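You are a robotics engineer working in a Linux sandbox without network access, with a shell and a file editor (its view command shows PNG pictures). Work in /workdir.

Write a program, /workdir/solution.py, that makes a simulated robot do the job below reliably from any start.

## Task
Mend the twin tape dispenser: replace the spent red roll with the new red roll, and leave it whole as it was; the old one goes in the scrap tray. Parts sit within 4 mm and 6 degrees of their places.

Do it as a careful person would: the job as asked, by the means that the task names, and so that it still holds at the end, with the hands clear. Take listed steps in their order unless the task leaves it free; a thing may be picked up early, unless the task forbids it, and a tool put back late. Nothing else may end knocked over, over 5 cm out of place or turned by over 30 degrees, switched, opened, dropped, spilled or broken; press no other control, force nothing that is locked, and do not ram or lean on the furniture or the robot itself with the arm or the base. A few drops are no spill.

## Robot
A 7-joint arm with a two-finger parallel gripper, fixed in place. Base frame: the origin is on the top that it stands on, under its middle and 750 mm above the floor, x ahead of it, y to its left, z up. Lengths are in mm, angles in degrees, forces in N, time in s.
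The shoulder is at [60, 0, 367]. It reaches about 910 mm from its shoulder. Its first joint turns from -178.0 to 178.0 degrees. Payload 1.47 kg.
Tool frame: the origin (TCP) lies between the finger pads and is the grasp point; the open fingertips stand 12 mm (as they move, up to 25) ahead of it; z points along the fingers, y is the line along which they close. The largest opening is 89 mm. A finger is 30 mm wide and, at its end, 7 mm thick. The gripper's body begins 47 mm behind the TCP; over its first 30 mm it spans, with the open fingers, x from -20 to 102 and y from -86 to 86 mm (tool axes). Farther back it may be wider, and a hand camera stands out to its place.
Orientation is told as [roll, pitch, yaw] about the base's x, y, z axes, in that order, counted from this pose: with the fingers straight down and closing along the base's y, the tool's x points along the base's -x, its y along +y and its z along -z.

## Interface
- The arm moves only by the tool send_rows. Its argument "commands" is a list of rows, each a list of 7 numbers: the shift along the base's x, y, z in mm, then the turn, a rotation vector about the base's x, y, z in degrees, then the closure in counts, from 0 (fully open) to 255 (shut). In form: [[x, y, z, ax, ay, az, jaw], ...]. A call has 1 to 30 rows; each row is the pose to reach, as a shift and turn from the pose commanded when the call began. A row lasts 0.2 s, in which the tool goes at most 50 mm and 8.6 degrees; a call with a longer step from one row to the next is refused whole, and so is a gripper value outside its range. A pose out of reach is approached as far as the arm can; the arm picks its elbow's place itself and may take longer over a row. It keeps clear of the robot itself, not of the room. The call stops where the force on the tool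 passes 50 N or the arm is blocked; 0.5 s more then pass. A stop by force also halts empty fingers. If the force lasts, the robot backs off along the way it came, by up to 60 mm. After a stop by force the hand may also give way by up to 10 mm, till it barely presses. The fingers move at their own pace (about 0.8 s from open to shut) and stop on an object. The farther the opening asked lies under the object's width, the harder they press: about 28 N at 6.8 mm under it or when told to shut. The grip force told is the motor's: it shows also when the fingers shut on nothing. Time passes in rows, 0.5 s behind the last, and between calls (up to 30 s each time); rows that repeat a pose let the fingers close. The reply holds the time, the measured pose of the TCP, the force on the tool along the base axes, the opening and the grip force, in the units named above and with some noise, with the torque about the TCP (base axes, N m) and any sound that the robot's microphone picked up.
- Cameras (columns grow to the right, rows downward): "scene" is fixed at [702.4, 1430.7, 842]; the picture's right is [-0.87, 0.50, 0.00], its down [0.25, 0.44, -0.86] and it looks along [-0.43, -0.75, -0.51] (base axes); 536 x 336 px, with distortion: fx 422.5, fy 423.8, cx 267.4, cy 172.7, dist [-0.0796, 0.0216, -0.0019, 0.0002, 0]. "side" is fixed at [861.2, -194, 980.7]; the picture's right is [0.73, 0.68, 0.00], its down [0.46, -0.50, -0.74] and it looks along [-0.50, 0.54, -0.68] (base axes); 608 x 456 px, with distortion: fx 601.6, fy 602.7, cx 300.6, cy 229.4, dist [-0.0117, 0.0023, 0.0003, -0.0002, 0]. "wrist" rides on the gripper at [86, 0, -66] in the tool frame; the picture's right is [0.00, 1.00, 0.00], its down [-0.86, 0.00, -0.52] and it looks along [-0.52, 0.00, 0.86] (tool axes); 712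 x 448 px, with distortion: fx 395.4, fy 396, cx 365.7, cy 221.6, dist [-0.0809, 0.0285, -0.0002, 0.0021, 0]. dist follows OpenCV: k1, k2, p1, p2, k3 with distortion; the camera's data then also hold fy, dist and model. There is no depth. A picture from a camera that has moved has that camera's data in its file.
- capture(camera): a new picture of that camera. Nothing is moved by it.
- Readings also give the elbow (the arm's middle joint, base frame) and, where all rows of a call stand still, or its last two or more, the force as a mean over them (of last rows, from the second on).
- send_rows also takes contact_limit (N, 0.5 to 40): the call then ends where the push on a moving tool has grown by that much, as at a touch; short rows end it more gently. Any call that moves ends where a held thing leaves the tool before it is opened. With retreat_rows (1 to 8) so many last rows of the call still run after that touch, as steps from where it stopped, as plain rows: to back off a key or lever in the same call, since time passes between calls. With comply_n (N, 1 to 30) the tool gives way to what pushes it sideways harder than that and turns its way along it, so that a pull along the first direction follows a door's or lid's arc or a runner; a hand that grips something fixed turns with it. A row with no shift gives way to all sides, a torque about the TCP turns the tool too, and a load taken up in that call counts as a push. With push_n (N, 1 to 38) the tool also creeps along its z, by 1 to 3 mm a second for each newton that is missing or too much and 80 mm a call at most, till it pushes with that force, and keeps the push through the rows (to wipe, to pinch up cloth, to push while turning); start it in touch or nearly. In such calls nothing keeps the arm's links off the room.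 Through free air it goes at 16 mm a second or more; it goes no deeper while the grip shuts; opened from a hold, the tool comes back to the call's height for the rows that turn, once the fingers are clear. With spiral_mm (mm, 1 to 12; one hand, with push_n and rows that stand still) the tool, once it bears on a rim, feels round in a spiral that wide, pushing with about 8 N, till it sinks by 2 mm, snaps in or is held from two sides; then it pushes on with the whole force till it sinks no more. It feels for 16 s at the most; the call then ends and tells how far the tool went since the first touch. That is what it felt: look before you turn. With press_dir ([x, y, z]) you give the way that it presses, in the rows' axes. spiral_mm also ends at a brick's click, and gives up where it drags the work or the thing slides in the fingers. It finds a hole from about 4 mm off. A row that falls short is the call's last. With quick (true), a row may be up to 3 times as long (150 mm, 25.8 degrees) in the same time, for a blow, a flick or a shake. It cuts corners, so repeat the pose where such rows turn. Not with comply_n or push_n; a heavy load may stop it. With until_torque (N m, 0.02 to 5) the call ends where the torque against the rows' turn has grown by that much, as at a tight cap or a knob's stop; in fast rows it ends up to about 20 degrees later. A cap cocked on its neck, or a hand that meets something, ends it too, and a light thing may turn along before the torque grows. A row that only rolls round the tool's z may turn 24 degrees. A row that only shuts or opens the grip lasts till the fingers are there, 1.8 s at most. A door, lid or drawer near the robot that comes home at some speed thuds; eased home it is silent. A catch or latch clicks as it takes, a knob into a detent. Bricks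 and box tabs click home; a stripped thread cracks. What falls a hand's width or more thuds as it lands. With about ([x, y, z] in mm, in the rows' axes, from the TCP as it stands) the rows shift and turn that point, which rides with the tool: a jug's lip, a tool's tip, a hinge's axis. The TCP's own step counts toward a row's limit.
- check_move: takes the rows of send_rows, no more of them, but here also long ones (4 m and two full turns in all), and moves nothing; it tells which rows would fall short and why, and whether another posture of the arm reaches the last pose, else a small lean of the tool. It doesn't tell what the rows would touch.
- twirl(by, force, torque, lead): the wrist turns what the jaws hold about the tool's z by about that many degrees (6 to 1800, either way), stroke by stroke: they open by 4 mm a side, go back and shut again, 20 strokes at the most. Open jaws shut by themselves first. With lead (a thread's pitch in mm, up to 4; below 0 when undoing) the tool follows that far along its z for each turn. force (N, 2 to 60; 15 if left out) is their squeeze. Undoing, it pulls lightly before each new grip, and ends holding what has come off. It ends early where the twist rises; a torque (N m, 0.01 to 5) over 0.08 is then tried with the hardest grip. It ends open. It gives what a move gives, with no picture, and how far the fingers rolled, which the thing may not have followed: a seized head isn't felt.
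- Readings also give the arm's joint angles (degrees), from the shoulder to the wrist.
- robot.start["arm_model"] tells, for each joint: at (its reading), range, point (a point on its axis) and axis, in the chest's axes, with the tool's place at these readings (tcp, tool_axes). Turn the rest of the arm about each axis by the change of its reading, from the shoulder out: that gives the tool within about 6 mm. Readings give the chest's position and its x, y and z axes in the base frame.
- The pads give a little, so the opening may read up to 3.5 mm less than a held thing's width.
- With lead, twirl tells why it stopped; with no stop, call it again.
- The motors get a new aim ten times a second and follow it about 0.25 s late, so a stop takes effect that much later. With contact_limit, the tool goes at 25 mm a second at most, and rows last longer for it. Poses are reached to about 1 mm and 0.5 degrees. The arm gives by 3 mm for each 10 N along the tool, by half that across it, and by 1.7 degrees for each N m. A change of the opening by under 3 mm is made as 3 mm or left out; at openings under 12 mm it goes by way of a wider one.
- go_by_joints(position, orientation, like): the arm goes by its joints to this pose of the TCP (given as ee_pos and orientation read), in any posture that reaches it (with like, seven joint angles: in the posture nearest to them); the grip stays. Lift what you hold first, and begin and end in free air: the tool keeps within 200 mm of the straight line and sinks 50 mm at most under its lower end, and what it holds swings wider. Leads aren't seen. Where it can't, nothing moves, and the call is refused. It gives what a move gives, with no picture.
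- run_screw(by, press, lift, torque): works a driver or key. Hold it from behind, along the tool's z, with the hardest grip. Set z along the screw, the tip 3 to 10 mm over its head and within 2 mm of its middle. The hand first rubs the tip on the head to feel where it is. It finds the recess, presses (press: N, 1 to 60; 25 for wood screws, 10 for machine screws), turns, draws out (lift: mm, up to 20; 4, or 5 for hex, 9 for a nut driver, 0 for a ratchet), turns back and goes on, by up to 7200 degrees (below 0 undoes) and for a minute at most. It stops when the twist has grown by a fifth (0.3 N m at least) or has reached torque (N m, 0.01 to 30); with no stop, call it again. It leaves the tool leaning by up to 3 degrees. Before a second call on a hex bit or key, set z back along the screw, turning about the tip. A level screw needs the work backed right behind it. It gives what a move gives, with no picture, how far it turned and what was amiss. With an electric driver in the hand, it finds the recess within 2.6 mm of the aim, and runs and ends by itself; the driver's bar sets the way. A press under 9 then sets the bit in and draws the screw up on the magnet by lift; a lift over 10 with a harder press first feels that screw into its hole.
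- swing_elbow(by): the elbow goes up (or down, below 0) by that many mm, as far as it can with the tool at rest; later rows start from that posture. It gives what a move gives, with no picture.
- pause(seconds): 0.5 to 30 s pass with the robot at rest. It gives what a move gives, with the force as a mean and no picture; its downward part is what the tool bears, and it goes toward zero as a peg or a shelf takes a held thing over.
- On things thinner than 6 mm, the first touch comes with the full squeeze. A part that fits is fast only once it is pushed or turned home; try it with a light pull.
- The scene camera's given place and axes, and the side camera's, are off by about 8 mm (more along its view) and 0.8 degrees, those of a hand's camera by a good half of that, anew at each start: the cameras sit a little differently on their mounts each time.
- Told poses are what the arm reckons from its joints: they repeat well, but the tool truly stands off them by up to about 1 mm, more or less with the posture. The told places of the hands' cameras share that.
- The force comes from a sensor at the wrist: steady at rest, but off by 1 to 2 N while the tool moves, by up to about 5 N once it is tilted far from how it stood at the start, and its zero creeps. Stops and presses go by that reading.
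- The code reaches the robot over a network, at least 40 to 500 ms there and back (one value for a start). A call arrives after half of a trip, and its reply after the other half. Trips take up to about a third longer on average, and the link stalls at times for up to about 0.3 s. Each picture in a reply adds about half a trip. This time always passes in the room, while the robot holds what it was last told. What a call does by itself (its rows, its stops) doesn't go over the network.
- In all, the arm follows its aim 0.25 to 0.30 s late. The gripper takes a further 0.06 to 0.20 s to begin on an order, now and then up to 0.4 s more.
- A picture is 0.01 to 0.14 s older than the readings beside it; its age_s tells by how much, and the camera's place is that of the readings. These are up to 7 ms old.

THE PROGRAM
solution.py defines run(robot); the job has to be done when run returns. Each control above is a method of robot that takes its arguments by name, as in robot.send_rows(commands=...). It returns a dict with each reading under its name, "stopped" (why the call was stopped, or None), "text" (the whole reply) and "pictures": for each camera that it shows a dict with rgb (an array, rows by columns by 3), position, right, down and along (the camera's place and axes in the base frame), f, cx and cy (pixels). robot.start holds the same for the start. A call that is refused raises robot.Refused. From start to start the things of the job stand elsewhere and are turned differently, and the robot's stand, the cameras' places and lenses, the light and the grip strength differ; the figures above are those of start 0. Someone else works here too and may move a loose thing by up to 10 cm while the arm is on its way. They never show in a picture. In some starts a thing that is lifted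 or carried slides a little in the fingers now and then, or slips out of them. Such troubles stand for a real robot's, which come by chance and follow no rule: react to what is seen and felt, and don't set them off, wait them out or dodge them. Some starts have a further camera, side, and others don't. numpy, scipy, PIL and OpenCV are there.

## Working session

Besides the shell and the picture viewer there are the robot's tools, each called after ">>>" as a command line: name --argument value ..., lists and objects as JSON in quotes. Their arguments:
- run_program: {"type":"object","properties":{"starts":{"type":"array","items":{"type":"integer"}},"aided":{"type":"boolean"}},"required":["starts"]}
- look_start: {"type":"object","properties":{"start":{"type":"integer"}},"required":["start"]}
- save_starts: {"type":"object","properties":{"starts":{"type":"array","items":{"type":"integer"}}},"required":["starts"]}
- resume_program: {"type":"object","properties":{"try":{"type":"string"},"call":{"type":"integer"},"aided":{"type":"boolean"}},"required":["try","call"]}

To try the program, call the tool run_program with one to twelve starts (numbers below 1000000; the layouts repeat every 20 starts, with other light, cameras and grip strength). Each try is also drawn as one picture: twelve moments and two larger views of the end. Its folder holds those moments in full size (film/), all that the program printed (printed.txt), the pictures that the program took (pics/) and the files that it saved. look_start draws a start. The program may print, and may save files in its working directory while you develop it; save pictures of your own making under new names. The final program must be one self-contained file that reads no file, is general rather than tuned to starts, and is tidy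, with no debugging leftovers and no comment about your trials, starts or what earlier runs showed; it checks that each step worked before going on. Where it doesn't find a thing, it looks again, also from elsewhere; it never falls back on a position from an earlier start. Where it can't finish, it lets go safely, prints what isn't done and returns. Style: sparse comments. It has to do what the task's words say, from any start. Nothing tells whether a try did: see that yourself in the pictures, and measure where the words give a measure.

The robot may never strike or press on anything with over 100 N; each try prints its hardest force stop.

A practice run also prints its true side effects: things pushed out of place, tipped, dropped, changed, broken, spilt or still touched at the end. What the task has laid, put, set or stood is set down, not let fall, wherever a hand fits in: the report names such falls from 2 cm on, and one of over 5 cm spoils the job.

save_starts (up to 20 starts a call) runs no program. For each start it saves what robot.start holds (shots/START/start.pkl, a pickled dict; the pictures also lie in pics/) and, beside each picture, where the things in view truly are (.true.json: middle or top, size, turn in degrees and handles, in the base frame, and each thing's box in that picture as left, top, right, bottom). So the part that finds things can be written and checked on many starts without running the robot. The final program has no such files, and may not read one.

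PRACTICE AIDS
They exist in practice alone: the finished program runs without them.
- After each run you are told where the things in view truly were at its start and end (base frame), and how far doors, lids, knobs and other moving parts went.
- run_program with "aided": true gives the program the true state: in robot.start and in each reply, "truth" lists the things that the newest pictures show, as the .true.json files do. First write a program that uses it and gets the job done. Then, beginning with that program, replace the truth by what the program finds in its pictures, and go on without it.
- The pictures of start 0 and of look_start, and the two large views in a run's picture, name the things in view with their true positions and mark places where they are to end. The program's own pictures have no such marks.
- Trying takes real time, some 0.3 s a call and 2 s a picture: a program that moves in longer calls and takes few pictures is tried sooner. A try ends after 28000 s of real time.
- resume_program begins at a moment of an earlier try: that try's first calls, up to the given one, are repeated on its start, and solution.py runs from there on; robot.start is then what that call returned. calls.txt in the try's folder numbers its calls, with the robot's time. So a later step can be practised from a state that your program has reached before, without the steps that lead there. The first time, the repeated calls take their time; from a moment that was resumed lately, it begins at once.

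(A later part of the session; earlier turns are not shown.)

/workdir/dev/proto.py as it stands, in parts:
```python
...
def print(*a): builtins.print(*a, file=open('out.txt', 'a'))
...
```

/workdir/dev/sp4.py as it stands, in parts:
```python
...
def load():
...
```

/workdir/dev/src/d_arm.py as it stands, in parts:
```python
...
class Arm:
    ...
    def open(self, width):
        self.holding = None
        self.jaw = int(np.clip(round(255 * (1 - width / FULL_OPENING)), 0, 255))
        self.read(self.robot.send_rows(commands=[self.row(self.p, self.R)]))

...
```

```bash
cd /workdir && ls shots | head -50 | tr '\n' ' '; python3 - <<'E'
import json,glob,numpy as np
np.set_printoptions(precision=0,suppress=True,linewidth=200)
for s in range(20):
    T={}
    for f in glob.glob('shots/%d/pics/*.true.json'%s):
        d=json.load(open(f)); L=d if isinstance(d,list) else d.get('things') or d.get('truth')
        for t in L:
            if 'centre' in t: T[t['name']]=t
    if 'twin tape dispenser' not in T: print(s,'none',list(T)); continue
    D=T['twin tape dispenser']; a=np.radians(D.get('turn',D.get('yaw',0))); R=np.array([[np.cos(a),-np.sin(a),0],[np.sin(a),np.cos(a),0],[0,0,1]]); o=np.array(D['centre'])*[1,1,0]
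    if s==0: print(T.get('tape dispenser leaflet'),T.get('tape dispenser'),T.get('full tape roll'))
    f=lambda n:((np.array(T[n]['centre'])-o)@R, round(T[n].get('turn',T[n].get('yaw',0))-np.degrees(a)),T[n].get('size')) if n in T else None
    print(s,'roll',f('red roll') and f('red roll')[0],'leaflet',f('tape dispenser leaflet'),'small',f('tape dispenser') and f('tape dispenser')[:2],'beige',f('full tape roll') and f('full tape roll')[0])
E
```

```text
0 1 10 11 12 13 14 15 16 17 18 19 2 3 4 5 6 7 8 9 None None None
0 roll [-160.  -40.   20.] leaflet None small None beige None
1 none ['ribbed spool', 'green roll', 'spool clip', 'red roll', 'dust hood', 'spent red roll', 'full tape roll', 'tape dispenser leaflet', 'cable hatch flap', 'adapter lead', 'power adapter', 'tape dispenser', 'tape work board']
2 roll [-189.   19.   16.] leaflet None small None beige None
3 roll [-114.   94.   20.] leaflet None small (array([-186.,  184.,   22.]), 1) beige None
4 roll [-40. 118.  18.] leaflet None small (array([-186.,  184.,   22.]), 1) beige [-17. 267.   6.]
5 roll [-148.  -60.   20.] leaflet (array([277., 252., 133.]), 0, [420.0, 193.0, 265.0]) small (array([-186.,  184.,   22.]), 1) beige [-17. 267.   6.]
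6 roll [-115.  -47.   20.] leaflet None small None beige None
7 roll [-144.  -60.   20.] leaflet None small None beige None
8 roll [-97. 123.  17.] leaflet (array([338., 255., 133.]), 5, [420.0, 193.0, 265.0]) small None beige [-17. 267.   6.]
9 none ['ribbed spool', 'green roll', 'spool clip', 'red roll', 'dust hood', 'spent red roll', 'tape dispenser leaflet', 'cable hatch flap', 'full tape roll', 'adapter lead', 'power adapter']
10 roll [-65. 118.  18.] leaflet None small None beige None
11 roll [-126.  -10.   20.] leaflet None small (array([-186.,  184.,   22.]), 1) beige None
12 roll [-190.  -17.   16.] leaflet (array([281., 284., 133.]), 5, [420.0, 193.0, 265.0]) small None beige [-17. 267.   6.]
13 roll [-192.   35.   16.] leaflet (array([236., 274., 133.]), -3, [420.0, 193.0, 265.0]) small (array([-186.,  184.,   22.]), 1) beige [-17. 267.   6.]
14 roll [-172.  -14.   20.] leaflet None small (array([-186.,  184.,   22.]), 1) beige [-17. 267.   6.]
15 roll [ 25. 118.  18.] leaflet (array([348., 291., 133.]), 3, [420.0, 193.0, 265.0]) small None beige [-17. 267.   6.]
16 roll [-124.   50.   20.] leaflet None small (array([-186.,  184.,   22.]), 1) beige None
17 roll [-111.   -6.   20.] leaflet None small None beige None
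18 roll [-148.  -64.   20.] leaflet None small None beige None
19 roll [-107.  115.   19.] leaflet None small None beige None
```

>>> run_program --starts '[250,251,252,253,254,255,256,257,258,259,264,267]' --aided true

```text
start 250: the program ran to its end; ended at 448 s after 307 calls; force stops 0; side effects: none; picture: runs/048_start250/film.png
truly, at the start (base frame, mm): ribbed spool middle [180.0, 441.0, 54.0], turned 65.0 degrees; ribbed spool middle [180.0, 379.0, 54.0], turned 66.0 degrees; green roll middle [180.0, 441.0, 54.0], turned 65.0 degrees; spool clip middle [180.0, 441.0, 74.0], turned 90.0 degrees; red roll middle [82.0, 345.0, 18.0], turned 80.0 degrees; spool clip middle [180.0, 379.0, 74.0], turned 90.0 degrees; dust hood middle [179.0, 410.0, 77.0], turned 90.0 degrees; spent red roll middle [180.0, 379.0, 54.0], turned 66.0 degrees; scrap tray top [190.0, 572.0, 14.0], turned 90.0 degrees; twin tape dispenser middle [200.0, 410.0, 37.0], turned 90.0 degrees; tape spool middle [1.0, 224.0, 33.0], turned 118.0 degrees; tape work board middle [180.0, 430.0, 5.0], turned 90.0 degrees; nearly used-up tape roll middle [1.0, 221.0, 33.0], turned 106.0 degrees; tape dispenser middle [16.0, 224.0, 22.0], turned 91.0 degrees; full tape roll middle [-67.0, 393.0, 6.0], turned 90.0 degrees; scrap tray middle [190.0, 572.0, 24.0], turned 90.0 degrees
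truly, at the end (base frame, mm): ribbed spool middle [179.0, 438.0, 54.0], turned -179.0 degrees; ribbed spool middle [179.0, 377.0, 54.0], turned -178.0 degrees; green roll middle [179.0, 438.0, 54.0], turned -179.0 degrees; spool clip middle [178.0, 439.0, 74.0], turned 91.0 degrees; red roll middle [179.0, 377.0, 54.0], turned -178.0 degrees; spool clip middle [179.0, 377.0, 74.0], turned 91.0 degrees; dust hood middle [178.0, 408.0, 77.0], turned 91.0 degrees; spent red roll middle [152.0, 573.0, 24.0], turned 161.0 degrees; scrap tray top [190.0, 572.0, 14.0], turned 90.0 degrees; twin tape dispenser middle [199.0, 408.0, 37.0], turned 91.0 degrees; tape work board middle [180.0, 430.0, 5.0], turned 90.0 degrees; scrap tray middle [190.0, 572.0, 24.0], turned 90.0 degrees; tape spool middle [1.0, 224.0, 33.0], turned 118.0 degrees; nearly used-up tape roll middle [1.0, 221.0, 33.0], turned 106.0 degrees; tape dispenser middle [16.0, 224.0, 22.0], turned 91.0 degrees; full tape roll middle [-67.0, 393.0, 6.0], turned 90.0 degrees
truly, parts that move: top pedestal drawer slides from 0 (shut) to 405 (open) mm: 0 at the start, 0 to 0 on the way, 0 at the end
refit_hood: the part slipped out of the fingers
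The new red roll is in, clip and hood are back on, and the spent roll is in the tray.

start 251: the program ran to its end; ended at 568 s after 295 calls; force stops 0; side effects: none; picture: runs/048_start251/film.png
truly, at the start (base frame, mm): ribbed spool middle [230.0, 441.0, 54.0], turned 63.0 degrees; ribbed spool middle [230.0, 379.0, 54.0], turned 66.0 degrees; green roll middle [230.0, 441.0, 54.0], turned 63.0 degrees; spool clip middle [230.0, 441.0, 74.0], turned 90.0 degrees; red roll middle [260.0, 284.0, 20.0], turned 103.0 degrees; spool clip middle [230.0, 379.0, 74.0], turned 90.0 degrees; dust hood middle [229.0, 410.0, 77.0], turned 90.0 degrees; spent red roll middle [230.0, 379.0, 54.0], turned 66.0 degrees; scrap tray top [240.0, 572.0, 14.0], turned 90.0 degrees; twin tape dispenser middle [250.0, 410.0, 37.0], turned 90.0 degrees; tape spool middle [51.0, 224.0, 33.0], turned 118.0 degrees; nearly used-up tape roll middle [51.0, 221.0, 33.0], turned 106.0 degrees; tape dispenser middle [66.0, 224.0, 22.0], turned 91.0 degrees; tape work board middle [230.0, 430.0, 5.0], turned 90.0 degrees; full tape roll middle [-17.0, 393.0, 6.0], turned 90.0 degrees; scrap tray middle [240.0, 572.0, 24.0], turned 90.0 degrees
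truly, at the end (base frame, mm): ribbed spool middle [229.0, 441.0, 54.0], turned 177.0 degrees; ribbed spool middle [230.0, 379.0, 54.0], turned 0.0 degrees; green roll middle [229.0, 441.0, 54.0], turned 177.0 degrees; spool clip middle [229.0, 441.0, 74.0], turned 90.0 degrees; red roll middle [230.0, 379.0, 54.0], turned -180.0 degrees; spool clip middle [230.0, 379.0, 74.0], turned 90.0 degrees; dust hood middle [228.0, 410.0, 77.0], turned 90.0 degrees; spent red roll middle [202.0, 573.0, 24.0], turned 161.0 degrees; scrap tray top [240.0, 572.0, 14.0], turned 90.0 degrees; twin tape dispenser middle [249.0, 410.0, 37.0], turned 90.0 degrees; tape work board middle [230.0, 430.0, 5.0], turned 90.0 degrees; scrap tray middle [240.0, 572.0, 24.0], turned 90.0 degrees; tape spool middle [51.0, 224.0, 33.0], turned 118.0 degrees; nearly used-up tape roll middle [51.0, 221.0, 33.0], turned 106.0 degrees; tape dispenser middle [66.0, 224.0, 22.0], turned 91.0 degrees; full tape roll middle [-17.0, 393.0, 6.0], turned 90.0 degrees
truly, parts that move: top pedestal drawer slides from 0 (shut) to 405 (open) mm: 0 at the start, 0 to 0 on the way, 0 at the end; cable hatch flap turns from 0 (shut) to 100 (open) degrees: 37 at the start, 37 to 37 on the way, 37 at the end
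The new red roll is in, clip and hood are back on, and the spent roll is in the tray.

start 252: the program ran to its end; ended at 467 s after 280 calls; force stops 0; side effects: none; picture: runs/048_start252/film.png
truly, at the start (base frame, mm): ribbed spool middle [230.0, 379.0, 54.0], turned 68.0 degrees; green roll middle [230.0, 441.0, 54.0], turned 67.0 degrees; spool clip middle [230.0, 441.0, 74.0], turned 90.0 degrees; red roll middle [267.0, 220.0, 16.0], turned 86.0 degrees; spool clip middle [230.0, 379.0, 74.0], turned 90.0 degrees; dust hood middle [229.0, 410.0, 77.0], turned 90.0 degrees; spent red roll middle [230.0, 379.0, 54.0], turned 68.0 degrees; scrap tray top [240.0, 572.0, 14.0], turned 90.0 degrees; twin tape dispenser middle [250.0, 410.0, 37.0], turned 90.0 degrees; tape work board middle [230.0, 430.0, 5.0], turned 90.0 degrees; tape spool middle [51.0, 224.0, 33.0], turned 118.0 degrees; nearly used-up tape roll middle [51.0, 221.0, 33.0], turned 106.0 degrees; tape dispenser middle [66.0, 224.0, 22.0], turned 91.0 degrees; scrap tray middle [240.0, 572.0, 24.0], turned 90.0 degrees
truly, at the end (base frame, mm): ribbed spool middle [229.0, 441.0, 54.0], turned 177.0 degrees; ribbed spool middle [229.0, 378.0, 54.0], turned 1.0 degrees; green roll middle [229.0, 441.0, 54.0], turned 177.0 degrees; spool clip middle [229.0, 441.0, 74.0], turned 90.0 degrees; red roll middle [229.0, 378.0, 54.0], turned -179.0 degrees; spool clip middle [230.0, 379.0, 74.0], turned 91.0 degrees; dust hood middle [229.0, 410.0, 77.0], turned 91.0 degrees; spent red roll middle [201.0, 572.0, 24.0], turned 161.0 degrees; scrap tray top [240.0, 572.0, 14.0], turned 90.0 degrees; twin tape dispenser middle [250.0, 410.0, 37.0], turned 90.0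 degrees; tape work board middle [230.0, 430.0, 5.0], turned 90.0 degrees; scrap tray middle [240.0, 572.0, 24.0], turned 90.0 degrees; tape spool middle [51.0, 224.0, 33.0], turned 118.0 degrees; nearly used-up tape roll middle [51.0, 221.0, 33.0], turned 106.0 degrees; tape dispenser middle [66.0, 224.0, 22.0], turned 91.0 degrees; full tape roll middle [-17.0, 393.0, 6.0], turned 90.0 degrees
truly, parts that move: top pedestal drawer slides from 0 (shut) to 405 (open) mm: 0 at the start, 0 to 0 on the way, 0 at the end; cable hatch flap turns from 0 (shut) to 100 (open) degrees: 37 at the start, 37 to 37 on the way, 37 at the end
The new red roll is in, clip and hood are back on, and the spent roll is in the tray.

start 253: the program ran to its end; ended at 527 s after 361 calls; force stops 0; side effects: none; picture: runs/048_start253/film.png
truly, at the start (base frame, mm): ribbed spool middle [230.0, 391.0, 54.0], turned 67.0 degrees; ribbed spool middle [230.0, 329.0, 54.0], turned 67.0 degrees; green roll middle [230.0, 391.0, 54.0], turned 67.0 degrees; spool clip middle [230.0, 391.0, 74.0], turned 90.0 degrees; red roll middle [215.0, 168.0, 16.0], turned -87.0 degrees; spool clip middle [230.0, 329.0, 74.0], turned 90.0 degrees; dust hood middle [229.0, 360.0, 77.0], turned 90.0 degrees; spent red roll middle [230.0, 329.0, 54.0], turned 67.0 degrees; scrap tray top [240.0, 522.0, 14.0], turned 90.0 degrees; twin tape dispenser middle [250.0, 360.0, 37.0], turned 90.0 degrees; tape work board middle [230.0, 380.0, 5.0], turned 90.0 degrees
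truly, at the end (base frame, mm): ribbed spool middle [230.0, 391.0, 54.0], turned 176.0 degrees; ribbed spool middle [230.0, 329.0, 54.0], turned -1.0 degrees; green roll middle [230.0, 391.0, 54.0], turned 176.0 degrees; spool clip middle [230.0, 391.0, 74.0], turned 90.0 degrees; red roll middle [230.0, 329.0, 54.0], turned 179.0 degrees; spool clip middle [230.0, 329.0, 74.0], turned 89.0 degrees; dust hood middle [229.0, 360.0, 77.0], turned 90.0 degrees; spent red roll middle [202.0, 524.0, 24.0], turned 159.0 degrees; scrap tray top [240.0, 522.0, 14.0], turned 90.0 degrees; twin tape dispenser middle [250.0, 360.0, 37.0], turned 90.0 degrees; tape work board middle [230.0, 380.0, 5.0], turned 90.0 degrees; scrap tray middle [240.0, 522.0, 24.0], turned 90.0 degrees; tape dispenser middle [66.0, 174.0, 22.0], turned 91.0 degrees; full tape roll middle [-17.0, 343.0, 6.0], turned 90.0 degrees; tape dispenser leaflet middle [-24.0, 596.0, 133.0], turned 87.0 degrees
truly, parts that move: top pedestal drawer slides from 0 (shut) to 405 (open) mm: 0 at the start, 0 to 0 on the way, 0 at the end; cable hatch flap turns from 0 (shut) to 100 (open) degrees: 37 at the start, 37 to 37 on the way, 37 at the end
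refit_hood: the hood has moved
refit_hood: there is no room to take the hood
The new red roll is in, clip and hood are back on, and the spent roll is in the tray.

start 254: the program ran to its end; ended at 470 s after 305 calls; force stops 0; side effects: none; picture: runs/048_start254/film.png
truly, at the start (base frame, mm): ribbed spool middle [230.0, 441.0, 54.0], turned 63.0 degrees; ribbed spool middle [230.0, 379.0, 54.0], turned 66.0 degrees; green roll middle [230.0, 441.0, 54.0], turned 63.0 degrees; spool clip middle [230.0, 441.0, 74.0], turned 90.0 degrees; red roll middle [264.0, 238.0, 20.0], turned -2.0 degrees; spool clip middle [230.0, 379.0, 74.0], turned 90.0 degrees; dust hood middle [229.0, 410.0, 77.0], turned 90.0 degrees; spent red roll middle [230.0, 379.0, 54.0], turned 66.0 degrees; scrap tray top [240.0, 572.0, 14.0], turned 90.0 degrees; full tape roll middle [-17.0, 393.0, 6.0], turned 90.0 degrees; tape spool middle [51.0, 224.0, 33.0], turned 118.0 degrees; nearly used-up tape roll middle [51.0, 221.0, 33.0], turned 106.0 degrees; twin tape dispenser middle [250.0, 410.0, 37.0], turned 90.0 degrees; tape dispenser middle [66.0, 224.0, 22.0], turned 91.0 degrees; tape work board middle [230.0, 430.0, 5.0], turned 90.0 degrees; tape dispenser leaflet middle [11.0, 686.0, 133.0], turned 89.0 degrees
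truly, at the end (base frame, mm): ribbed spool middle [229.0, 441.0, 54.0], turned 179.0 degrees; ribbed spool middle [229.0, 378.0, 54.0], turned 1.0 degrees; green roll middle [229.0, 441.0, 54.0], turned 179.0 degrees; spool clip middle [229.0, 441.0, 74.0], turned 90.0 degrees; red roll middle [229.0, 378.0, 54.0], turned -179.0 degrees; spool clip middle [229.0, 379.0, 74.0], turned 90.0 degrees; dust hood middle [228.0, 410.0, 77.0], turned 90.0 degrees; spent red roll middle [202.0, 573.0, 24.0], turned 160.0 degrees; scrap tray top [240.0, 573.0, 14.0], turned 90.0 degrees; twin tape dispenser middle [249.0, 410.0, 37.0], turned 90.0 degrees; tape work board middle [230.0, 430.0, 5.0], turned 90.0 degrees; scrap tray middle [240.0, 573.0, 24.0], turned 90.0 degrees; tape spool middle [51.0, 224.0, 33.0], turned 118.0 degrees; nearly used-up tape roll middle [51.0, 221.0, 33.0], turned 106.0 degrees; tape dispenser middle [66.0, 224.0, 22.0], turned 91.0 degrees; full tape roll middle [-17.0, 393.0, 6.0], turned 90.0 degrees
truly, parts that move: top pedestal drawer slides from 0 (shut) to 405 (open) mm: 0 at the start, 0 to 0 on the way, 0 at the end; cable hatch flap turns from 0 (shut) to 100 (open) degrees: 37 at the start, 37 to 37 on the way, 37 at the end
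The new red roll is in, clip and hood are back on, and the spent roll is in the tray.

start 255: the program ran to its end; ended at 535 s after 296 calls; force stops 0; side effects: none; picture: runs/048_start255/film.png
truly, at the start (base frame, mm): ribbed spool middle [230.0, 441.0, 54.0], turned 65.0 degrees; ribbed spool middle [230.0, 379.0, 54.0], turned 65.0 degrees; green roll middle [230.0, 441.0, 54.0], turned 65.0 degrees; spool clip middle [230.0, 441.0, 74.0], turned 90.0 degrees; red roll middle [132.0, 435.0, 18.0], turned 38.0 degrees; spool clip middle [230.0, 379.0, 74.0], turned 90.0 degrees; dust hood middle [229.0, 410.0, 77.0], turned 90.0 degrees; spent red roll middle [230.0, 379.0, 54.0], turned 65.0 degrees; scrap tray top [240.0, 572.0, 14.0], turned 90.0 degrees; twin tape dispenser middle [250.0, 410.0, 37.0], turned 90.0 degrees; tape work board middle [230.0, 430.0, 5.0], turned 90.0 degrees; scrap tray middle [240.0, 572.0, 24.0], turned 90.0 degrees; full tape roll middle [-17.0, 393.0, 6.0], turned 90.0 degrees; tape spool middle [51.0, 224.0, 33.0], turned 118.0 degrees; nearly used-up tape roll middle [51.0, 221.0, 33.0], turned 106.0 degrees; tape dispenser middle [66.0, 224.0, 22.0], turned 91.0 degrees
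truly, at the end (base frame, mm): ribbed spool middle [230.0, 442.0, 54.0], turned 165.0 degrees; ribbed spool middle [230.0, 380.0, 54.0], turned 0.0 degrees; green roll middle [230.0, 442.0, 54.0], turned 165.0 degrees; spool clip middle [230.0, 442.0, 74.0], turned 90.0 degrees; red roll middle [230.0, 380.0, 54.0], turned -180.0 degrees; spool clip middle [230.0, 380.0, 74.0], turned 90.0 degrees; dust hood middle [229.0, 411.0, 77.0], turned 90.0 degrees; spent red roll middle [202.0, 574.0, 24.0], turned 161.0 degrees; scrap tray top [240.0, 573.0, 14.0], turned 90.0 degrees; twin tape dispenser middle [250.0, 411.0, 37.0], turned 90.0 degrees; tape work board middle [230.0, 431.0, 5.0], turned 90.0 degrees; scrap tray middle [240.0, 573.0, 24.0], turned 90.0 degrees; tape spool middle [51.0, 224.0, 33.0], turned 118.0 degrees; nearly used-up tape roll middle [51.0, 221.0, 33.0], turned 106.0 degrees; tape dispenser middle [66.0, 224.0, 22.0], turned 91.0 degrees; full tape roll middle [-17.0, 393.0, 6.0], turned 90.0 degrees
truly, parts that move: top pedestal drawer slides from 0 (shut) to 405 (open) mm: 0 at the start, 0 to 0 on the way, 0 at the end; cable hatch flap turns from 0 (shut) to 100 (open) degrees: 37 at the start, 37 to 37 on the way, 37 at the end
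The new red roll is in, clip and hood are back on, and the spent roll is in the tray.

start 256: the program ran to its end; ended at 450 s after 294 calls; force stops 0; side effects: none; picture: runs/048_start256/film.png
truly, at the start (base frame, mm): ribbed spool middle [130.0, 441.0, 54.0], turned 61.0 degrees; ribbed spool middle [130.0, 379.0, 54.0], turned 64.0 degrees; green roll middle [130.0, 441.0, 54.0], turned 61.0 degrees; spool clip middle [130.0, 441.0, 74.0], turned 90.0 degrees; red roll middle [100.0, 286.0, 20.0], turned -3.0 degrees; spool clip middle [130.0, 379.0, 74.0], turned 90.0 degrees; dust hood middle [129.0, 410.0, 77.0], turned 90.0 degrees; spent red roll middle [130.0, 379.0, 54.0], turned 64.0 degrees; scrap tray top [140.0, 572.0, 14.0], turned 90.0 degrees; twin tape dispenser middle [150.0, 410.0, 37.0], turned 90.0 degrees; tape spool middle [-49.0, 224.0, 33.0], turned 118.0 degrees; nearly used-up tape roll middle [-49.0, 221.0, 33.0], turned 106.0 degrees; tape work board middle [130.0, 430.0, 5.0], turned 90.0 degrees; full tape roll middle [-117.0, 393.0, 6.0], turned 90.0 degrees; tape dispenser middle [-34.0, 224.0, 22.0], turned 91.0 degrees; scrap tray middle [140.0, 572.0, 24.0], turned 90.0 degrees
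truly, at the end (base frame, mm): ribbed spool middle [129.0, 440.0, 54.0], turned 178.0 degrees; ribbed spool middle [129.0, 379.0, 54.0], turned 1.0 degrees; green roll middle [129.0, 440.0, 54.0], turned 178.0 degrees; spool clip middle [129.0, 440.0, 74.0], turned 91.0 degrees; red roll middle [129.0, 379.0, 54.0], turned -179.0 degrees; spool clip middle [129.0, 378.0, 74.0], turned 91.0 degrees; dust hood middle [128.0, 409.0, 77.0], turned 91.0 degrees; spent red roll middle [104.0, 574.0, 24.0], turned 160.0 degrees; scrap tray top [140.0, 572.0, 14.0], turned 90.0 degrees; twin tape dispenser middle [149.0, 410.0, 37.0], turned 91.0 degrees; tape work board middle [130.0, 430.0, 5.0], turned 90.0 degrees; scrap tray middle [140.0, 572.0, 24.0], turned 90.0 degrees; tape spool middle [-49.0, 224.0, 33.0], turned 118.0 degrees; nearly used-up tape roll middle [-49.0, 221.0, 33.0], turned 106.0 degrees; tape dispenser middle [-34.0, 224.0, 22.0], turned 91.0 degrees; full tape roll middle [-117.0, 393.0, 6.0], turned 90.0 degrees
truly, parts that move: top pedestal drawer slides from 0 (shut) to 405 (open) mm: 0 at the start, 0 to 0 on the way, 0 at the end; cable hatch flap turns from 0 (shut) to 100 (open) degrees: 37 at the start, 37 to 37 on the way, 37 at the end
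The new red roll is in, clip and hood are back on, and the spent roll is in the tray.

start 257: the program ran to its end; ended at 453 s after 296 calls; force stops 0; side effects: none; picture: runs/048_start257/film.png
truly, at the start (base frame, mm): ribbed spool middle [130.0, 441.0, 54.0], turned 63.0 degrees; ribbed spool middle [130.0, 379.0, 54.0], turned 66.0 degrees; green roll middle [130.0, 441.0, 54.0], turned 63.0 degrees; spool clip middle [130.0, 441.0, 74.0], turned 90.0 degrees; red roll middle [156.0, 299.0, 20.0], turned -88.0 degrees; spool clip middle [130.0, 379.0, 74.0], turned 90.0 degrees; dust hood middle [129.0, 410.0, 77.0], turned 90.0 degrees; spent red roll middle [130.0, 379.0, 54.0], turned 66.0 degrees; scrap tray top [140.0, 572.0, 14.0], turned 90.0 degrees; twin tape dispenser middle [150.0, 410.0, 37.0], turned 90.0 degrees; tape work board middle [130.0, 430.0, 5.0], turned 90.0 degrees
truly, at the end (base frame, mm): ribbed spool middle [129.0, 441.0, 54.0], turned 178.0 degrees; ribbed spool middle [129.0, 379.0, 54.0], turned 0.0 degrees; green roll middle [129.0, 441.0, 54.0], turned 178.0 degrees; spool clip middle [129.0, 441.0, 74.0], turned 90.0 degrees; red roll middle [129.0, 379.0, 54.0], turned 0.0 degrees; spool clip middle [130.0, 379.0, 74.0], turned 90.0 degrees; dust hood middle [128.0, 410.0, 77.0], turned 90.0 degrees; spent red roll middle [102.0, 573.0, 24.0], turned 161.0 degrees; scrap tray top [140.0, 573.0, 14.0], turned 90.0 degrees; twin tape dispenser middle [149.0, 410.0, 37.0], turned 90.0 degrees; tape work board middle [130.0, 431.0, 5.0], turned 90.0 degrees; scrap tray middle [140.0, 573.0, 24.0], turned 90.0 degrees; tape spool middle [-49.0, 224.0, 33.0], turned 118.0 degrees; nearly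 used-up tape roll middle [-49.0, 221.0, 33.0], turned 106.0 degrees; tape dispenser middle [-34.0, 224.0, 22.0], turned 91.0 degrees; full tape roll middle [-117.0, 393.0, 6.0], turned 90.0 degrees
truly, parts that move: top pedestal drawer slides from 0 (shut) to 405 (open) mm: 0 at the start, 0 to 0 on the way, 0 at the end; cable hatch flap turns from 0 (shut) to 100 (open) degrees: 37 at the start, 37 to 37 on the way, 37 at the end
The new red roll is in, clip and hood are back on, and the spent roll is in the tray.

start 258: the program ran to its end; ended at 438 s after 291 calls; force stops 0; side effects: none; picture: runs/048_start258/film.png
truly, at the start (base frame, mm): ribbed spool middle [230.0, 329.0, 54.0], turned 67.0 degrees; green roll middle [230.0, 391.0, 54.0], turned 64.0 degrees; spool clip middle [230.0, 391.0, 74.0], turned 90.0 degrees; red roll middle [314.0, 212.0, 20.0], turned 84.0 degrees; spool clip middle [230.0, 329.0, 74.0], turned 90.0 degrees; dust hood middle [229.0, 360.0, 77.0], turned 90.0 degrees; spent red roll middle [230.0, 329.0, 54.0], turned 67.0 degrees; scrap tray top [240.0, 522.0, 14.0], turned 90.0 degrees; twin tape dispenser middle [250.0, 360.0, 37.0], turned 90.0 degrees; tape work board middle [230.0, 380.0, 5.0], turned 90.0 degrees; tape dispenser middle [66.0, 174.0, 22.0], turned 91.0 degrees; scrap tray middle [240.0, 522.0, 24.0], turned 90.0 degrees; full tape roll middle [-17.0, 343.0, 6.0], turned 90.0 degrees
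truly, at the end (base frame, mm): ribbed spool middle [229.0, 391.0, 54.0], turned 179.0 degrees; ribbed spool middle [230.0, 329.0, 54.0], turned 0.0 degrees; green roll middle [229.0, 391.0, 54.0], turned 179.0 degrees; spool clip middle [229.0, 391.0, 74.0], turned 90.0 degrees; red roll middle [230.0, 329.0, 54.0], turned -180.0 degrees; spool clip middle [230.0, 329.0, 74.0], turned 90.0 degrees; dust hood middle [228.0, 360.0, 77.0], turned 90.0 degrees; spent red roll middle [203.0, 524.0, 24.0], turned 160.0 degrees; scrap tray top [240.0, 522.0, 14.0], turned 90.0 degrees; twin tape dispenser middle [249.0, 360.0, 37.0], turned 90.0 degrees; tape work board middle [230.0, 380.0, 5.0], turned 90.0 degrees; scrap tray middle [240.0, 522.0, 24.0], turned 90.0 degrees; tape dispenser middle [66.0, 174.0, 22.0], turned 91.0 degrees; full tape roll middle [-17.0, 343.0, 6.0], turned 90.0 degrees; tape dispenser leaflet middle [-41.0, 637.0, 133.0], turned 90.0 degrees
truly, parts that move: top pedestal drawer slides from 0 (shut) to 405 (open) mm: 0 at the start, 0 to 0 on the way, 0 at the end
The new red roll is in, clip and hood are back on, and the spent roll is in the tray.

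start 259: the program ran to its end; ended at 423 s after 286 calls; force stops 0; side effects: none; picture: runs/048_start259/film.png
truly, at the start (base frame, mm): ribbed spool middle [180.0, 391.0, 54.0], turned 65.0 degrees; ribbed spool middle [180.0, 329.0, 54.0], turned 66.0 degrees; green roll middle [180.0, 391.0, 54.0], turned 65.0 degrees; spool clip middle [180.0, 391.0, 74.0], turned 90.0 degrees; red roll middle [85.0, 253.0, 19.0], turned -102.0 degrees; spool clip middle [180.0, 329.0, 74.0], turned 90.0 degrees; dust hood middle [179.0, 360.0, 77.0], turned 90.0 degrees; spent red roll middle [180.0, 329.0, 54.0], turned 66.0 degrees; scrap tray top [190.0, 522.0, 14.0], turned 90.0 degrees; twin tape dispenser middle [200.0, 360.0, 37.0], turned 90.0 degrees; tape work board middle [180.0, 380.0, 5.0], turned 90.0 degrees; scrap tray middle [190.0, 522.0, 24.0], turned 90.0 degrees
truly, at the end (base frame, mm): ribbed spool middle [180.0, 391.0, 54.0], turned 178.0 degrees; ribbed spool middle [179.0, 330.0, 54.0], turned 0.0 degrees; green roll middle [180.0, 391.0, 54.0], turned 178.0 degrees; spool clip middle [180.0, 391.0, 74.0], turned 90.0 degrees; red roll middle [179.0, 330.0, 54.0], turned 0.0 degrees; spool clip middle [180.0, 329.0, 74.0], turned 90.0 degrees; dust hood middle [179.0, 360.0, 77.0], turned 90.0 degrees; spent red roll middle [152.0, 523.0, 24.0], turned 161.0 degrees; scrap tray top [190.0, 522.0, 14.0], turned 90.0 degrees; twin tape dispenser middle [200.0, 360.0, 37.0], turned 90.0 degrees; tape work board middle [180.0, 380.0, 5.0], turned 90.0 degrees; scrap tray middle [190.0, 522.0, 24.0], turned 90.0 degrees; tape dispenser middle [16.0, 174.0, 22.0], turned 91.0 degrees; full tape roll middle [-67.0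, 343.0, 6.0], turned 90.0 degrees; tape dispenser leaflet middle [-54.0, 630.0, 133.0], turned 91.0 degrees
truly, parts that move: top pedestal drawer slides from 0 (shut) to 405 (open) mm: 0 at the start, 0 to 0 on the way, 0 at the end; cable hatch flap turns from 0 (shut) to 100 (open) degrees: 37 at the start, 37 to 37 on the way, 37 at the end
The new red roll is in, clip and hood are back on, and the spent roll is in the tray.

start 264: the program ran to its end; ended at 592 s after 349 calls; force stops 0; side effects: none; picture: runs/048_start264/film.png
truly, at the start (base frame, mm): ribbed spool middle [230.0, 441.0, 54.0], turned 65.0 degrees; ribbed spool middle [230.0, 379.0, 54.0], turned 66.0 degrees; green roll middle [230.0, 441.0, 54.0], turned 65.0 degrees; spool clip middle [230.0, 441.0, 74.0], turned 90.0 degrees; red roll middle [132.0, 370.0, 18.0], turned 4.0 degrees; spool clip middle [230.0, 379.0, 74.0], turned 90.0 degrees; dust hood middle [229.0, 410.0, 77.0], turned 90.0 degrees; spent red roll middle [230.0, 379.0, 54.0], turned 66.0 degrees; scrap tray top [240.0, 572.0, 14.0], turned 90.0 degrees; full tape roll middle [-17.0, 393.0, 6.0], turned 90.0 degrees; cable hatch flap middle [-247.0, 601.0, 27.0], turned to 37.0 degrees (shut 0.0, open 100.0); tape spool middle [52.0, 224.0, 33.0], turned 118.0 degrees; nearly used-up tape roll middle [52.0, 221.0, 33.0], turned 106.0 degrees; adapter lead middle [-223.0, 488.0, -36.0]; tape dispenser leaflet middle [10.0, 714.0, 133.0], turned 87.0 degrees; tape dispenser middle [66.0, 224.0, 22.0], turned 91.0 degrees
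truly, at the end (base frame, mm): ribbed spool middle [230.0, 441.0, 54.0], turned 178.0 degrees; ribbed spool middle [230.0, 379.0, 54.0], turned 0.0 degrees; green roll middle [230.0, 441.0, 54.0], turned 178.0 degrees; spool clip middle [230.0, 441.0, 74.0], turned 90.0 degrees; red roll middle [230.0, 379.0, 54.0], turned 0.0 degrees; spool clip middle [230.0, 379.0, 74.0], turned 90.0 degrees; dust hood middle [229.0, 410.0, 77.0], turned 90.0 degrees; spent red roll middle [201.0, 574.0, 24.0], turned 161.0 degrees; scrap tray top [240.0, 572.0, 14.0], turned 90.0 degrees; twin tape dispenser middle [250.0, 410.0, 37.0], turned 90.0 degrees; tape work board middle [230.0, 430.0, 5.0], turned 90.0 degrees; scrap tray middle [240.0, 572.0, 24.0], turned 90.0 degrees; tape spool middle [52.0, 224.0, 33.0], turned 118.0 degrees; nearly used-up tape roll middle [52.0, 221.0, 33.0], turned 106.0 degrees; tape dispenser middle [66.0, 224.0, 22.0], turned 91.0 degrees; full tape roll middle [-17.0, 393.0, 6.0], turned 90.0 degrees
truly, parts that move: cable hatch flap turns from 0 (shut) to 100 (open) degrees: 37 at the start, 37 to 37 on the way, 37 at the end; top pedestal drawer slides from 0 (shut) to 405 (open) mm: 0 at the start, 0 to 0 on the way, 0 at the end
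refit_hood: the hood has moved
refit_hood: there is no room to take the hood
refit_hood: there is no room to take the hood
The new red roll is in, clip and hood are back on, and the spent roll is in the tray.

start 267: the program ran to its end; ended at 426 s after 287 calls; force stops 0; side effects: none; picture: runs/048_start267/film.png
truly, at the start (base frame, mm): ribbed spool middle [180.0, 391.0, 54.0], turned 64.0 degrees; ribbed spool middle [180.0, 329.0, 54.0], turned 67.0 degrees; green roll middle [180.0, 391.0, 54.0], turned 64.0 degrees; spool clip middle [180.0, 391.0, 74.0], turned 90.0 degrees; red roll middle [260.0, 216.0, 20.0], turned 72.0 degrees; spool clip middle [180.0, 329.0, 74.0], turned 90.0 degrees; dust hood middle [179.0, 360.0, 77.0], turned 90.0 degrees; spent red roll middle [180.0, 329.0, 54.0], turned 67.0 degrees; scrap tray top [190.0, 522.0, 14.0], turned 90.0 degrees; tape dispenser leaflet middle [-87.0, 620.0, 133.0], turned 89.0 degrees; full tape roll middle [-67.0, 343.0, 6.0], turned 90.0 degrees; full tape end middle [-75.0, 322.0, 6.0], turned -118.0 degrees; twin tape dispenser middle [200.0, 360.0, 37.0], turned 90.0 degrees; scrap tray middle [190.0, 522.0, 24.0], turned 90.0 degrees; tape work board middle [180.0, 380.0, 5.0], turned 90.0 degrees; nearly used-up tape roll middle [1.0, 171.0, 33.0], turned 106.0 degrees
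truly, at the end (base frame, mm): ribbed spool middle [180.0, 392.0, 54.0], turned 175.0 degrees; ribbed spool middle [180.0, 330.0, 54.0], turned 0.0 degrees; green roll middle [180.0, 392.0, 54.0], turned 175.0 degrees; spool clip middle [180.0, 392.0, 74.0], turned 90.0 degrees; red roll middle [180.0, 330.0, 54.0], turned -180.0 degrees; spool clip middle [180.0, 330.0, 74.0], turned 90.0 degrees; dust hood middle [179.0, 361.0, 77.0], turned 90.0 degrees; spent red roll middle [152.0, 524.0, 24.0], turned 161.0 degrees; scrap tray top [190.0, 523.0, 14.0], turned 90.0 degrees; twin tape dispenser middle [200.0, 361.0, 37.0], turned 90.0 degrees; tape work board middle [180.0, 381.0, 5.0], turned 90.0 degrees; scrap tray middle [190.0, 523.0, 24.0], turned 90.0 degrees; nearly used-up tape roll middle [1.0, 171.0, 33.0], turned 106.0 degrees; tape dispenser middle [16.0, 174.0, 22.0], turned 91.0 degrees; full tape roll middle [-67.0, 343.0, 6.0], turned 90.0 degrees; tape dispenser leaflet middle [-87.0, 620.0, 133.0], turned 89.0 degrees
truly, parts that move: top pedestal drawer slides from 0 (shut) to 405 (open) mm: 0 at the start, 0 to 0 on the way, 0 at the end; cable hatch flap turns from 0 (shut) to 100 (open) degrees: 37 at the start, 37 to 37 on the way, 37 at the end
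The new red roll is in, clip and hood are back on, and the spent roll is in the tray.
```

```bash
cd /workdir && cp -r dev/src dev/keep/src_048; cp -r runs/048_start253 runs/048_start264 runs/048_start250 dev/data/; python3 dev/sum.py 048 | grep -v "new roll at.*tilt 1[0-9]" | cut -c1-200; for s in 253 264; do grep -A32 REFIT_HOOD runs/048_start$s/out.txt | cut -c1-150; done
```

```text
== 048_start250
  seat_roll  211 304.5 check_hold [ 0.3 0.1 48.5] new roll at [-31.1 19.9 97.5] rise -0 err [ 0.8 0.5 -0.5] tilt 90 [0.88, 0.97, 0.9] SLID [0.3 0.1 6.7]
  refit_hoo  272 394.8 ['stopped in row 3: the held thing left the tool; the commanded pose is now the measured one'] [0.1, 0.1, 0.5]
  refit_hoo !! TROUBLE 272 394.8 the part slipped out of the fingers ['refit_hood', 'insert', '<genexpr>', '<lambda>', 'hover_over', '_travel2', 'travel', 'lift', 'move', 'read', 'halt']
== 048_start251
  refit_hoo  282 545.5 feel True short [ 0.3 -0.4 7.5] f [0.1 0.4 1. ]
  refit_hoo  285 550.5 feel True short [0.5 0.4 4.6] f [-0.2 2.7 0.5]
== 048_start252
  park_clip  64 99.0 check_hold [-3.7 -0. 41.6] clip at [303.8 -12.8 55.2] rise 0 err [ 0.3 0.2 -4.8] tilt 94 [0.3, 0.3, 0.29] SLID [-1.8 0. 5.2]
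== 048_start253
  refit_hoo !! TROUBLE 263 376.6 the hood has moved ['refit_hood', 'take']
  refit_hoo  274 393.3 choose False
  refit_hoo  282 415.5 drag_clear False
  refit_hoo !! TROUBLE 282 415.5 there is no room to take the hood ['refit_hood', 'take']
  refit_hoo  306 454.8 feel True short [ 0.3 -0.3 7.5] f [-0.2 -0.7 -0.2]
  refit_hoo  309 457.9 feel True short [0. 0.2 8.5] f [ 0. 1.7 -1. ]
  refit_hoo  319 471.8 feel True short [ 0.1 0. 24. ] f [ 0.1 -0.5 -0.6]
  refit_hoo  322 476.9 feel True short [0. 1. 7.8] f [ 0.1 1.8 -1.2]
  refit_hoo  325 480.0 feel True short [ 0.1 -0.4 8.1] f [-0.2 -0.2 0.2]
  refit_hoo  328 483.3 feel True short [0.2 0.4 8. ] f [-0.3 -0.7 -0.1]
  refit_hoo  331 486.4 feel True short [0.2 0.2 8.4] f [-0.7 -1. -0.3]
  refit_hoo  342 502.4 feel True short [ 0.5 -0.3 8.7] f [-0.1 -1.6 -0.3]
  refit_hoo  345 506.0 feel True short [-0.6 0.8 7.9] f [ 0.1 -0.2 -1. ]
  refit_hoo  348 509.3 feel True short [0.4 0.4 8.1] f [-0.2 -0.2 0.4]
  refit_hoo  351 512.8 feel True short [0.3 0.1 4.8] f [-0.3 -0.3 0.2]
== 048_start254
  refit_hoo  281 432.5 feel True short [-0.3 -0.8 6.9] f [ 0.2 -0.2 0.3]
  refit_hoo  284 436.0 feel True short [0.2 0.7 6.8] f [ 0.2 -0.1 0.2]
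== 048_start255
  refit_hoo  284 514.1 feel True short [ 0.1 -0.4 5. ] f [0.5 0.5 1. ]
== 048_start256
== 048_start257
== 048_start258
  survey_be  23 28.1 spot False 0.00/1
  survey_be  25 31.2 spot True 0.96/1 new roll at [-152.5 -67.4 9.6] rise 90 err [ -4.6 -1.9 -10.4] tilt 0
  seat_roll  216 323.6 check_hold [-0.3 -0. 49.4] new roll at [-31.5 20.2 96.5] rise -0 err [-0.3 0.9 -0.5] tilt 90 [0.8, 0.94, 0.97] SLID [ 0.1 -0. 7.1]
  refit_hoo  281 423.0 feel True short [ 0.6 -0.3 5.4] f [-0.4 -1.2 0.5]
== 048_start259
  survey_be  23 27.3 spot True 0.91/1 new roll at [-106.1 114.4 18.7] rise -69 err [ 1. -0.2 -0.3] tilt 21
  survey_be  27 31.5 spot True 0.92/2 new roll at [-106.3 114.8 18.4] rise -69 err [ 0.8 0.2 -0.6] tilt 21
  fit_spool  115 168.0 spot True 0.92/2 new roll at [-106.2 115.3 18.4] rise -69 err [ 0.7 0.5 -0.6] tilt 21
== 048_start264
  refit_hoo !! TROUBLE 262 400.5 the hood has moved ['refit_hood', 'take']
  refit_hoo  271 414.4 spot False 0.00/2 hood at [298.6 96.1 62.3] rise 90 err [-31.8 68.6 -0. ] tilt 0
  refit_hoo  282 449.3 choose False
  refit_hoo  289 469.7 drag_clear False
  refit_hoo !! TROUBLE 289 469.7 there is no room to take the hood ['refit_hood', 'take']
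  refit_hoo  304 501.5 choose False
  refit_hoo  312 525.0 drag_clear False
  refit_hoo !! TROUBLE 312 525.0 there is no room to take the hood ['refit_hood', 'take']
== 048_start267
  survey_be  23 27.3 spot False 0.00/1
  park_hood  44 52.9 check_hold [ 0. -0. 24.2] hood at [298.4 98. 90.6] rise 90 err [ 0.5 0.7 -0.7] tilt 0 [0.32, 0.24, 0.32] SLID [ 0. -0. 6.]
  fit_spool  127 183.5 check_hold [ 0. -0.1 22.8] new roll at [-35.5 23. 102.4] rise 86 err [-0.3 0.1 -0.6] tilt 4 [0.96, 0.92, 1.0] SLID [ 0.1 -0.1 6.3]
  refit_hoo  274 406.6 feel True short [0.7 0.3 5.3] f [-0.3 -1.6 0.5]
REFIT_HOOD 253 366.0
   255 368.6 check_dispenser True rise 90 err [-0.4  0.1  0. ] tilt 0 [0.99]
   259 372.4 spot True 0.96/2 hood at [299.2  96.9  62.3] rise 90 err [ 0.4 -0.8 -0. ] tilt 0
   260 372.4 choose az -90 lean 0 then None
!! TROUBLE 263 376.6 the hood has moved ['refit_hood', 'take']
   266 380.4 check_dispenser True rise 90 err [-0.3  0.4  0. ] tilt 0 [0.99]
   270 384.1 spot True 0.79/2 hood at [365.8  73.9  62.3] rise 90 err [-1.1 -1.  -0. ] tilt 0
   274 393.3 spot True 0.92/2 hood at [365.6  73.4  62.3] rise 90 err [-1.3 -1.5 -0. ] tilt 0
   274 393.3 choose False
   275 393.3 choose az 38 lean 25 then None
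   279 410.1 feel True short [-0.1  0.5  3.7] f [-0.4 -0.4  0.4]
   282 415.5 drag_clear False
!! TROUBLE 282 415.5 there is no room to take the hood ['refit_hood', 'take']
   285 420.5 check_dispenser True rise 90 err [-0.5  0.2  0. ] tilt 0 [0.98]
   289 427.3 spot True 0.90/2 hood at [347.7  60.6  62.3] rise 90 err [-1.3 -1.6 -0. ] tilt 0
   290 427.3 choose az -94 lean 0 then None
   296 436.6 take [-0.1  0.  17.9] hood at [348.1  60.8  62.3] rise 90 err [-0.9 -1.5 -0. ] tilt 0 w 10.0 [0.92]
   carry hood [(161, 188)] 188
   300 442.4 check_hold [-0.1  0.  17.9] hood at [ -0.3  20.5 170.2] rise 90 err [-0.7 -1.3 -0.1] tilt 0 [0.16, 0.16, 0.16]
   300 442.4 check_dispenser True rise 90 err [-0.7  0.1  0. ] tilt 0 [1.0]
   303 451.5 feel True short [-0.4  0.4  7.6] f [-0.5 -0.3 -0.4]
   306 454.8 feel True short [ 0.3 -0.3  7.5] f [-0.2 -0.7 -0.2]
   309 457.9 feel True short [0.  0.2 8.5] f [ 0.   1.7 -1. ]
   carry hood [(193, 193)] 188
   314 461.8 check_hold [-0.1  0.  17.9] hood at [ -0.3  20.8 170.2] rise 90 err [-0.9 -1.2 -0.1] tilt 1 [0.16, 0.16, 0.16]
   314 461.8 check_dispenser True rise 90 err [-0.7  0.2 -0. ] tilt 0 [1.0]
   316 468.6 feel True short [ 0.3 -0.1 25.2] f [-0.4 -0.4 -0.8]
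   319 471.8 feel True short [ 0.1  0.  24. ] f [ 0.1 -0.5 -0.6]
   322 476.9 feel True short [0.  1.  7.8] f [ 0.1  1.8 -1.2]
   325 480.0 feel True short [ 0.1 -0.4  8.1] f [-0.2 -0.2  0.2]
   328 483.3 feel True short [0.2 0.4 8. ] f [-0.3 -0.7 -0.1]
   331 486.4 feel True short [0.2 0.2 8.4] f [-0.7 -1.  -0.3]
   carry hood [(193, 193)] 188
REFIT_HOOD 250 383.2
   252 387.1 check_dispenser True .] rise 90 err [0.3 0.8 0. ] tilt 0 [1.0]
   257 394.7 spot True 0.98/2 hood at [298.9  96.2  62.3] rise 90 err [ 0.  -0.5 -0. ] tilt 0
   258 394.7 choose az -90 lean -0 then None
!! TROUBLE 262 400.5 the hood has moved ['refit_hood', 'take']
   266 406.0 check_dispenser True .] rise 90 err [0.6 0.9 0. ] tilt 0 [0.99]
   271 414.4 spot False 0.00/2 hood at [298.6  96.1  62.3] rise 90 err [-31.8  68.6  -0. ] tilt 0
   275 422.1 spot True 0.54/4 hood at [331.   27.3  62.3] rise 90 err [ 0.5 -0.2  0. ] tilt 0
   282 449.3 spot True 0.82/2 hood at [330.7  27.2  62.3] rise 90 err [ 0.3 -0.3 -0. ] tilt 0
   282 449.3 choose False
   283 449.3 choose az 2 lean 25 then None
   286 463.9 feel True short [-0.3  0.2  4.5] f [0.1 0.2 1.2]
   289 469.7 drag_clear False
!! TROUBLE 289 469.7 there is no room to take the hood ['refit_hood', 'take']
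   292 474.7 check_dispenser True .] rise 90 err [0.3 0.8 0. ] tilt 0 [0.99]
   297 485.8 spot True 0.66/2 hood at [307.9  26.8  62.3] rise 90 err [ 0.2 -0.  -0. ] tilt 0
   304 501.5 spot True 0.78/4 hood at [307.9  27.   62.3] rise 90 err [ 0.2  0.1 -0. ] tilt 0
   304 501.5 choose False
   305 501.5 choose az 2 lean 25 then None
   309 519.4 feel True short [-0.3  0.7  4.3] f [ 0.  -0.6  1.3]
   312 525.0 drag_clear False
!! TROUBLE 312 525.0 there is no room to take the hood ['refit_hood', 'take']
   315 529.4 check_dispenser True .] rise 90 err [0.2 1.1 0. ] tilt 0 [0.98]
   320 539.7 spot True 0.63/2 hood at [285.8  26.3  62.3] rise 90 err [ 0.  0. -0.] tilt 0
   325 552.2 spot True 0.68/4 hood at [285.9  26.2  62.3] rise 90 err [ 0.1 -0.1 -0. ] tilt 0
   326 552.2 choose az -90 lean 0 then None
   332 562.3 take [ 0.2 -0.  18.9] hood at [286.1  26.3  62.3] rise 90 err [ 0.2 -0.1 -0. ] tilt 0 w 10.1 [1.0]
   carry hood [(141, 189)] 189
   335 566.5 check_hold [ 0.2  0.  18.6] hood at [ -0.2  20.7 170.2] rise 90 err [ 0.  -0.3 -0.1] tilt 0 [0.36, 0.36, 0.24]
   335 566.5 check_dispenser True .] rise 90 err [0.1 0.9 0. ] tilt 0 [1.0]
   338 576.2 feel True short [0.2 0.4 4.2] f [ 0.2 -0.1  1. ]
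       345 587.1 ['heard: snap'] [-2.1, -6.4, 21.8]
   346 588.0 press True hood at [ -0.   20.2 104.3] rise 90
```

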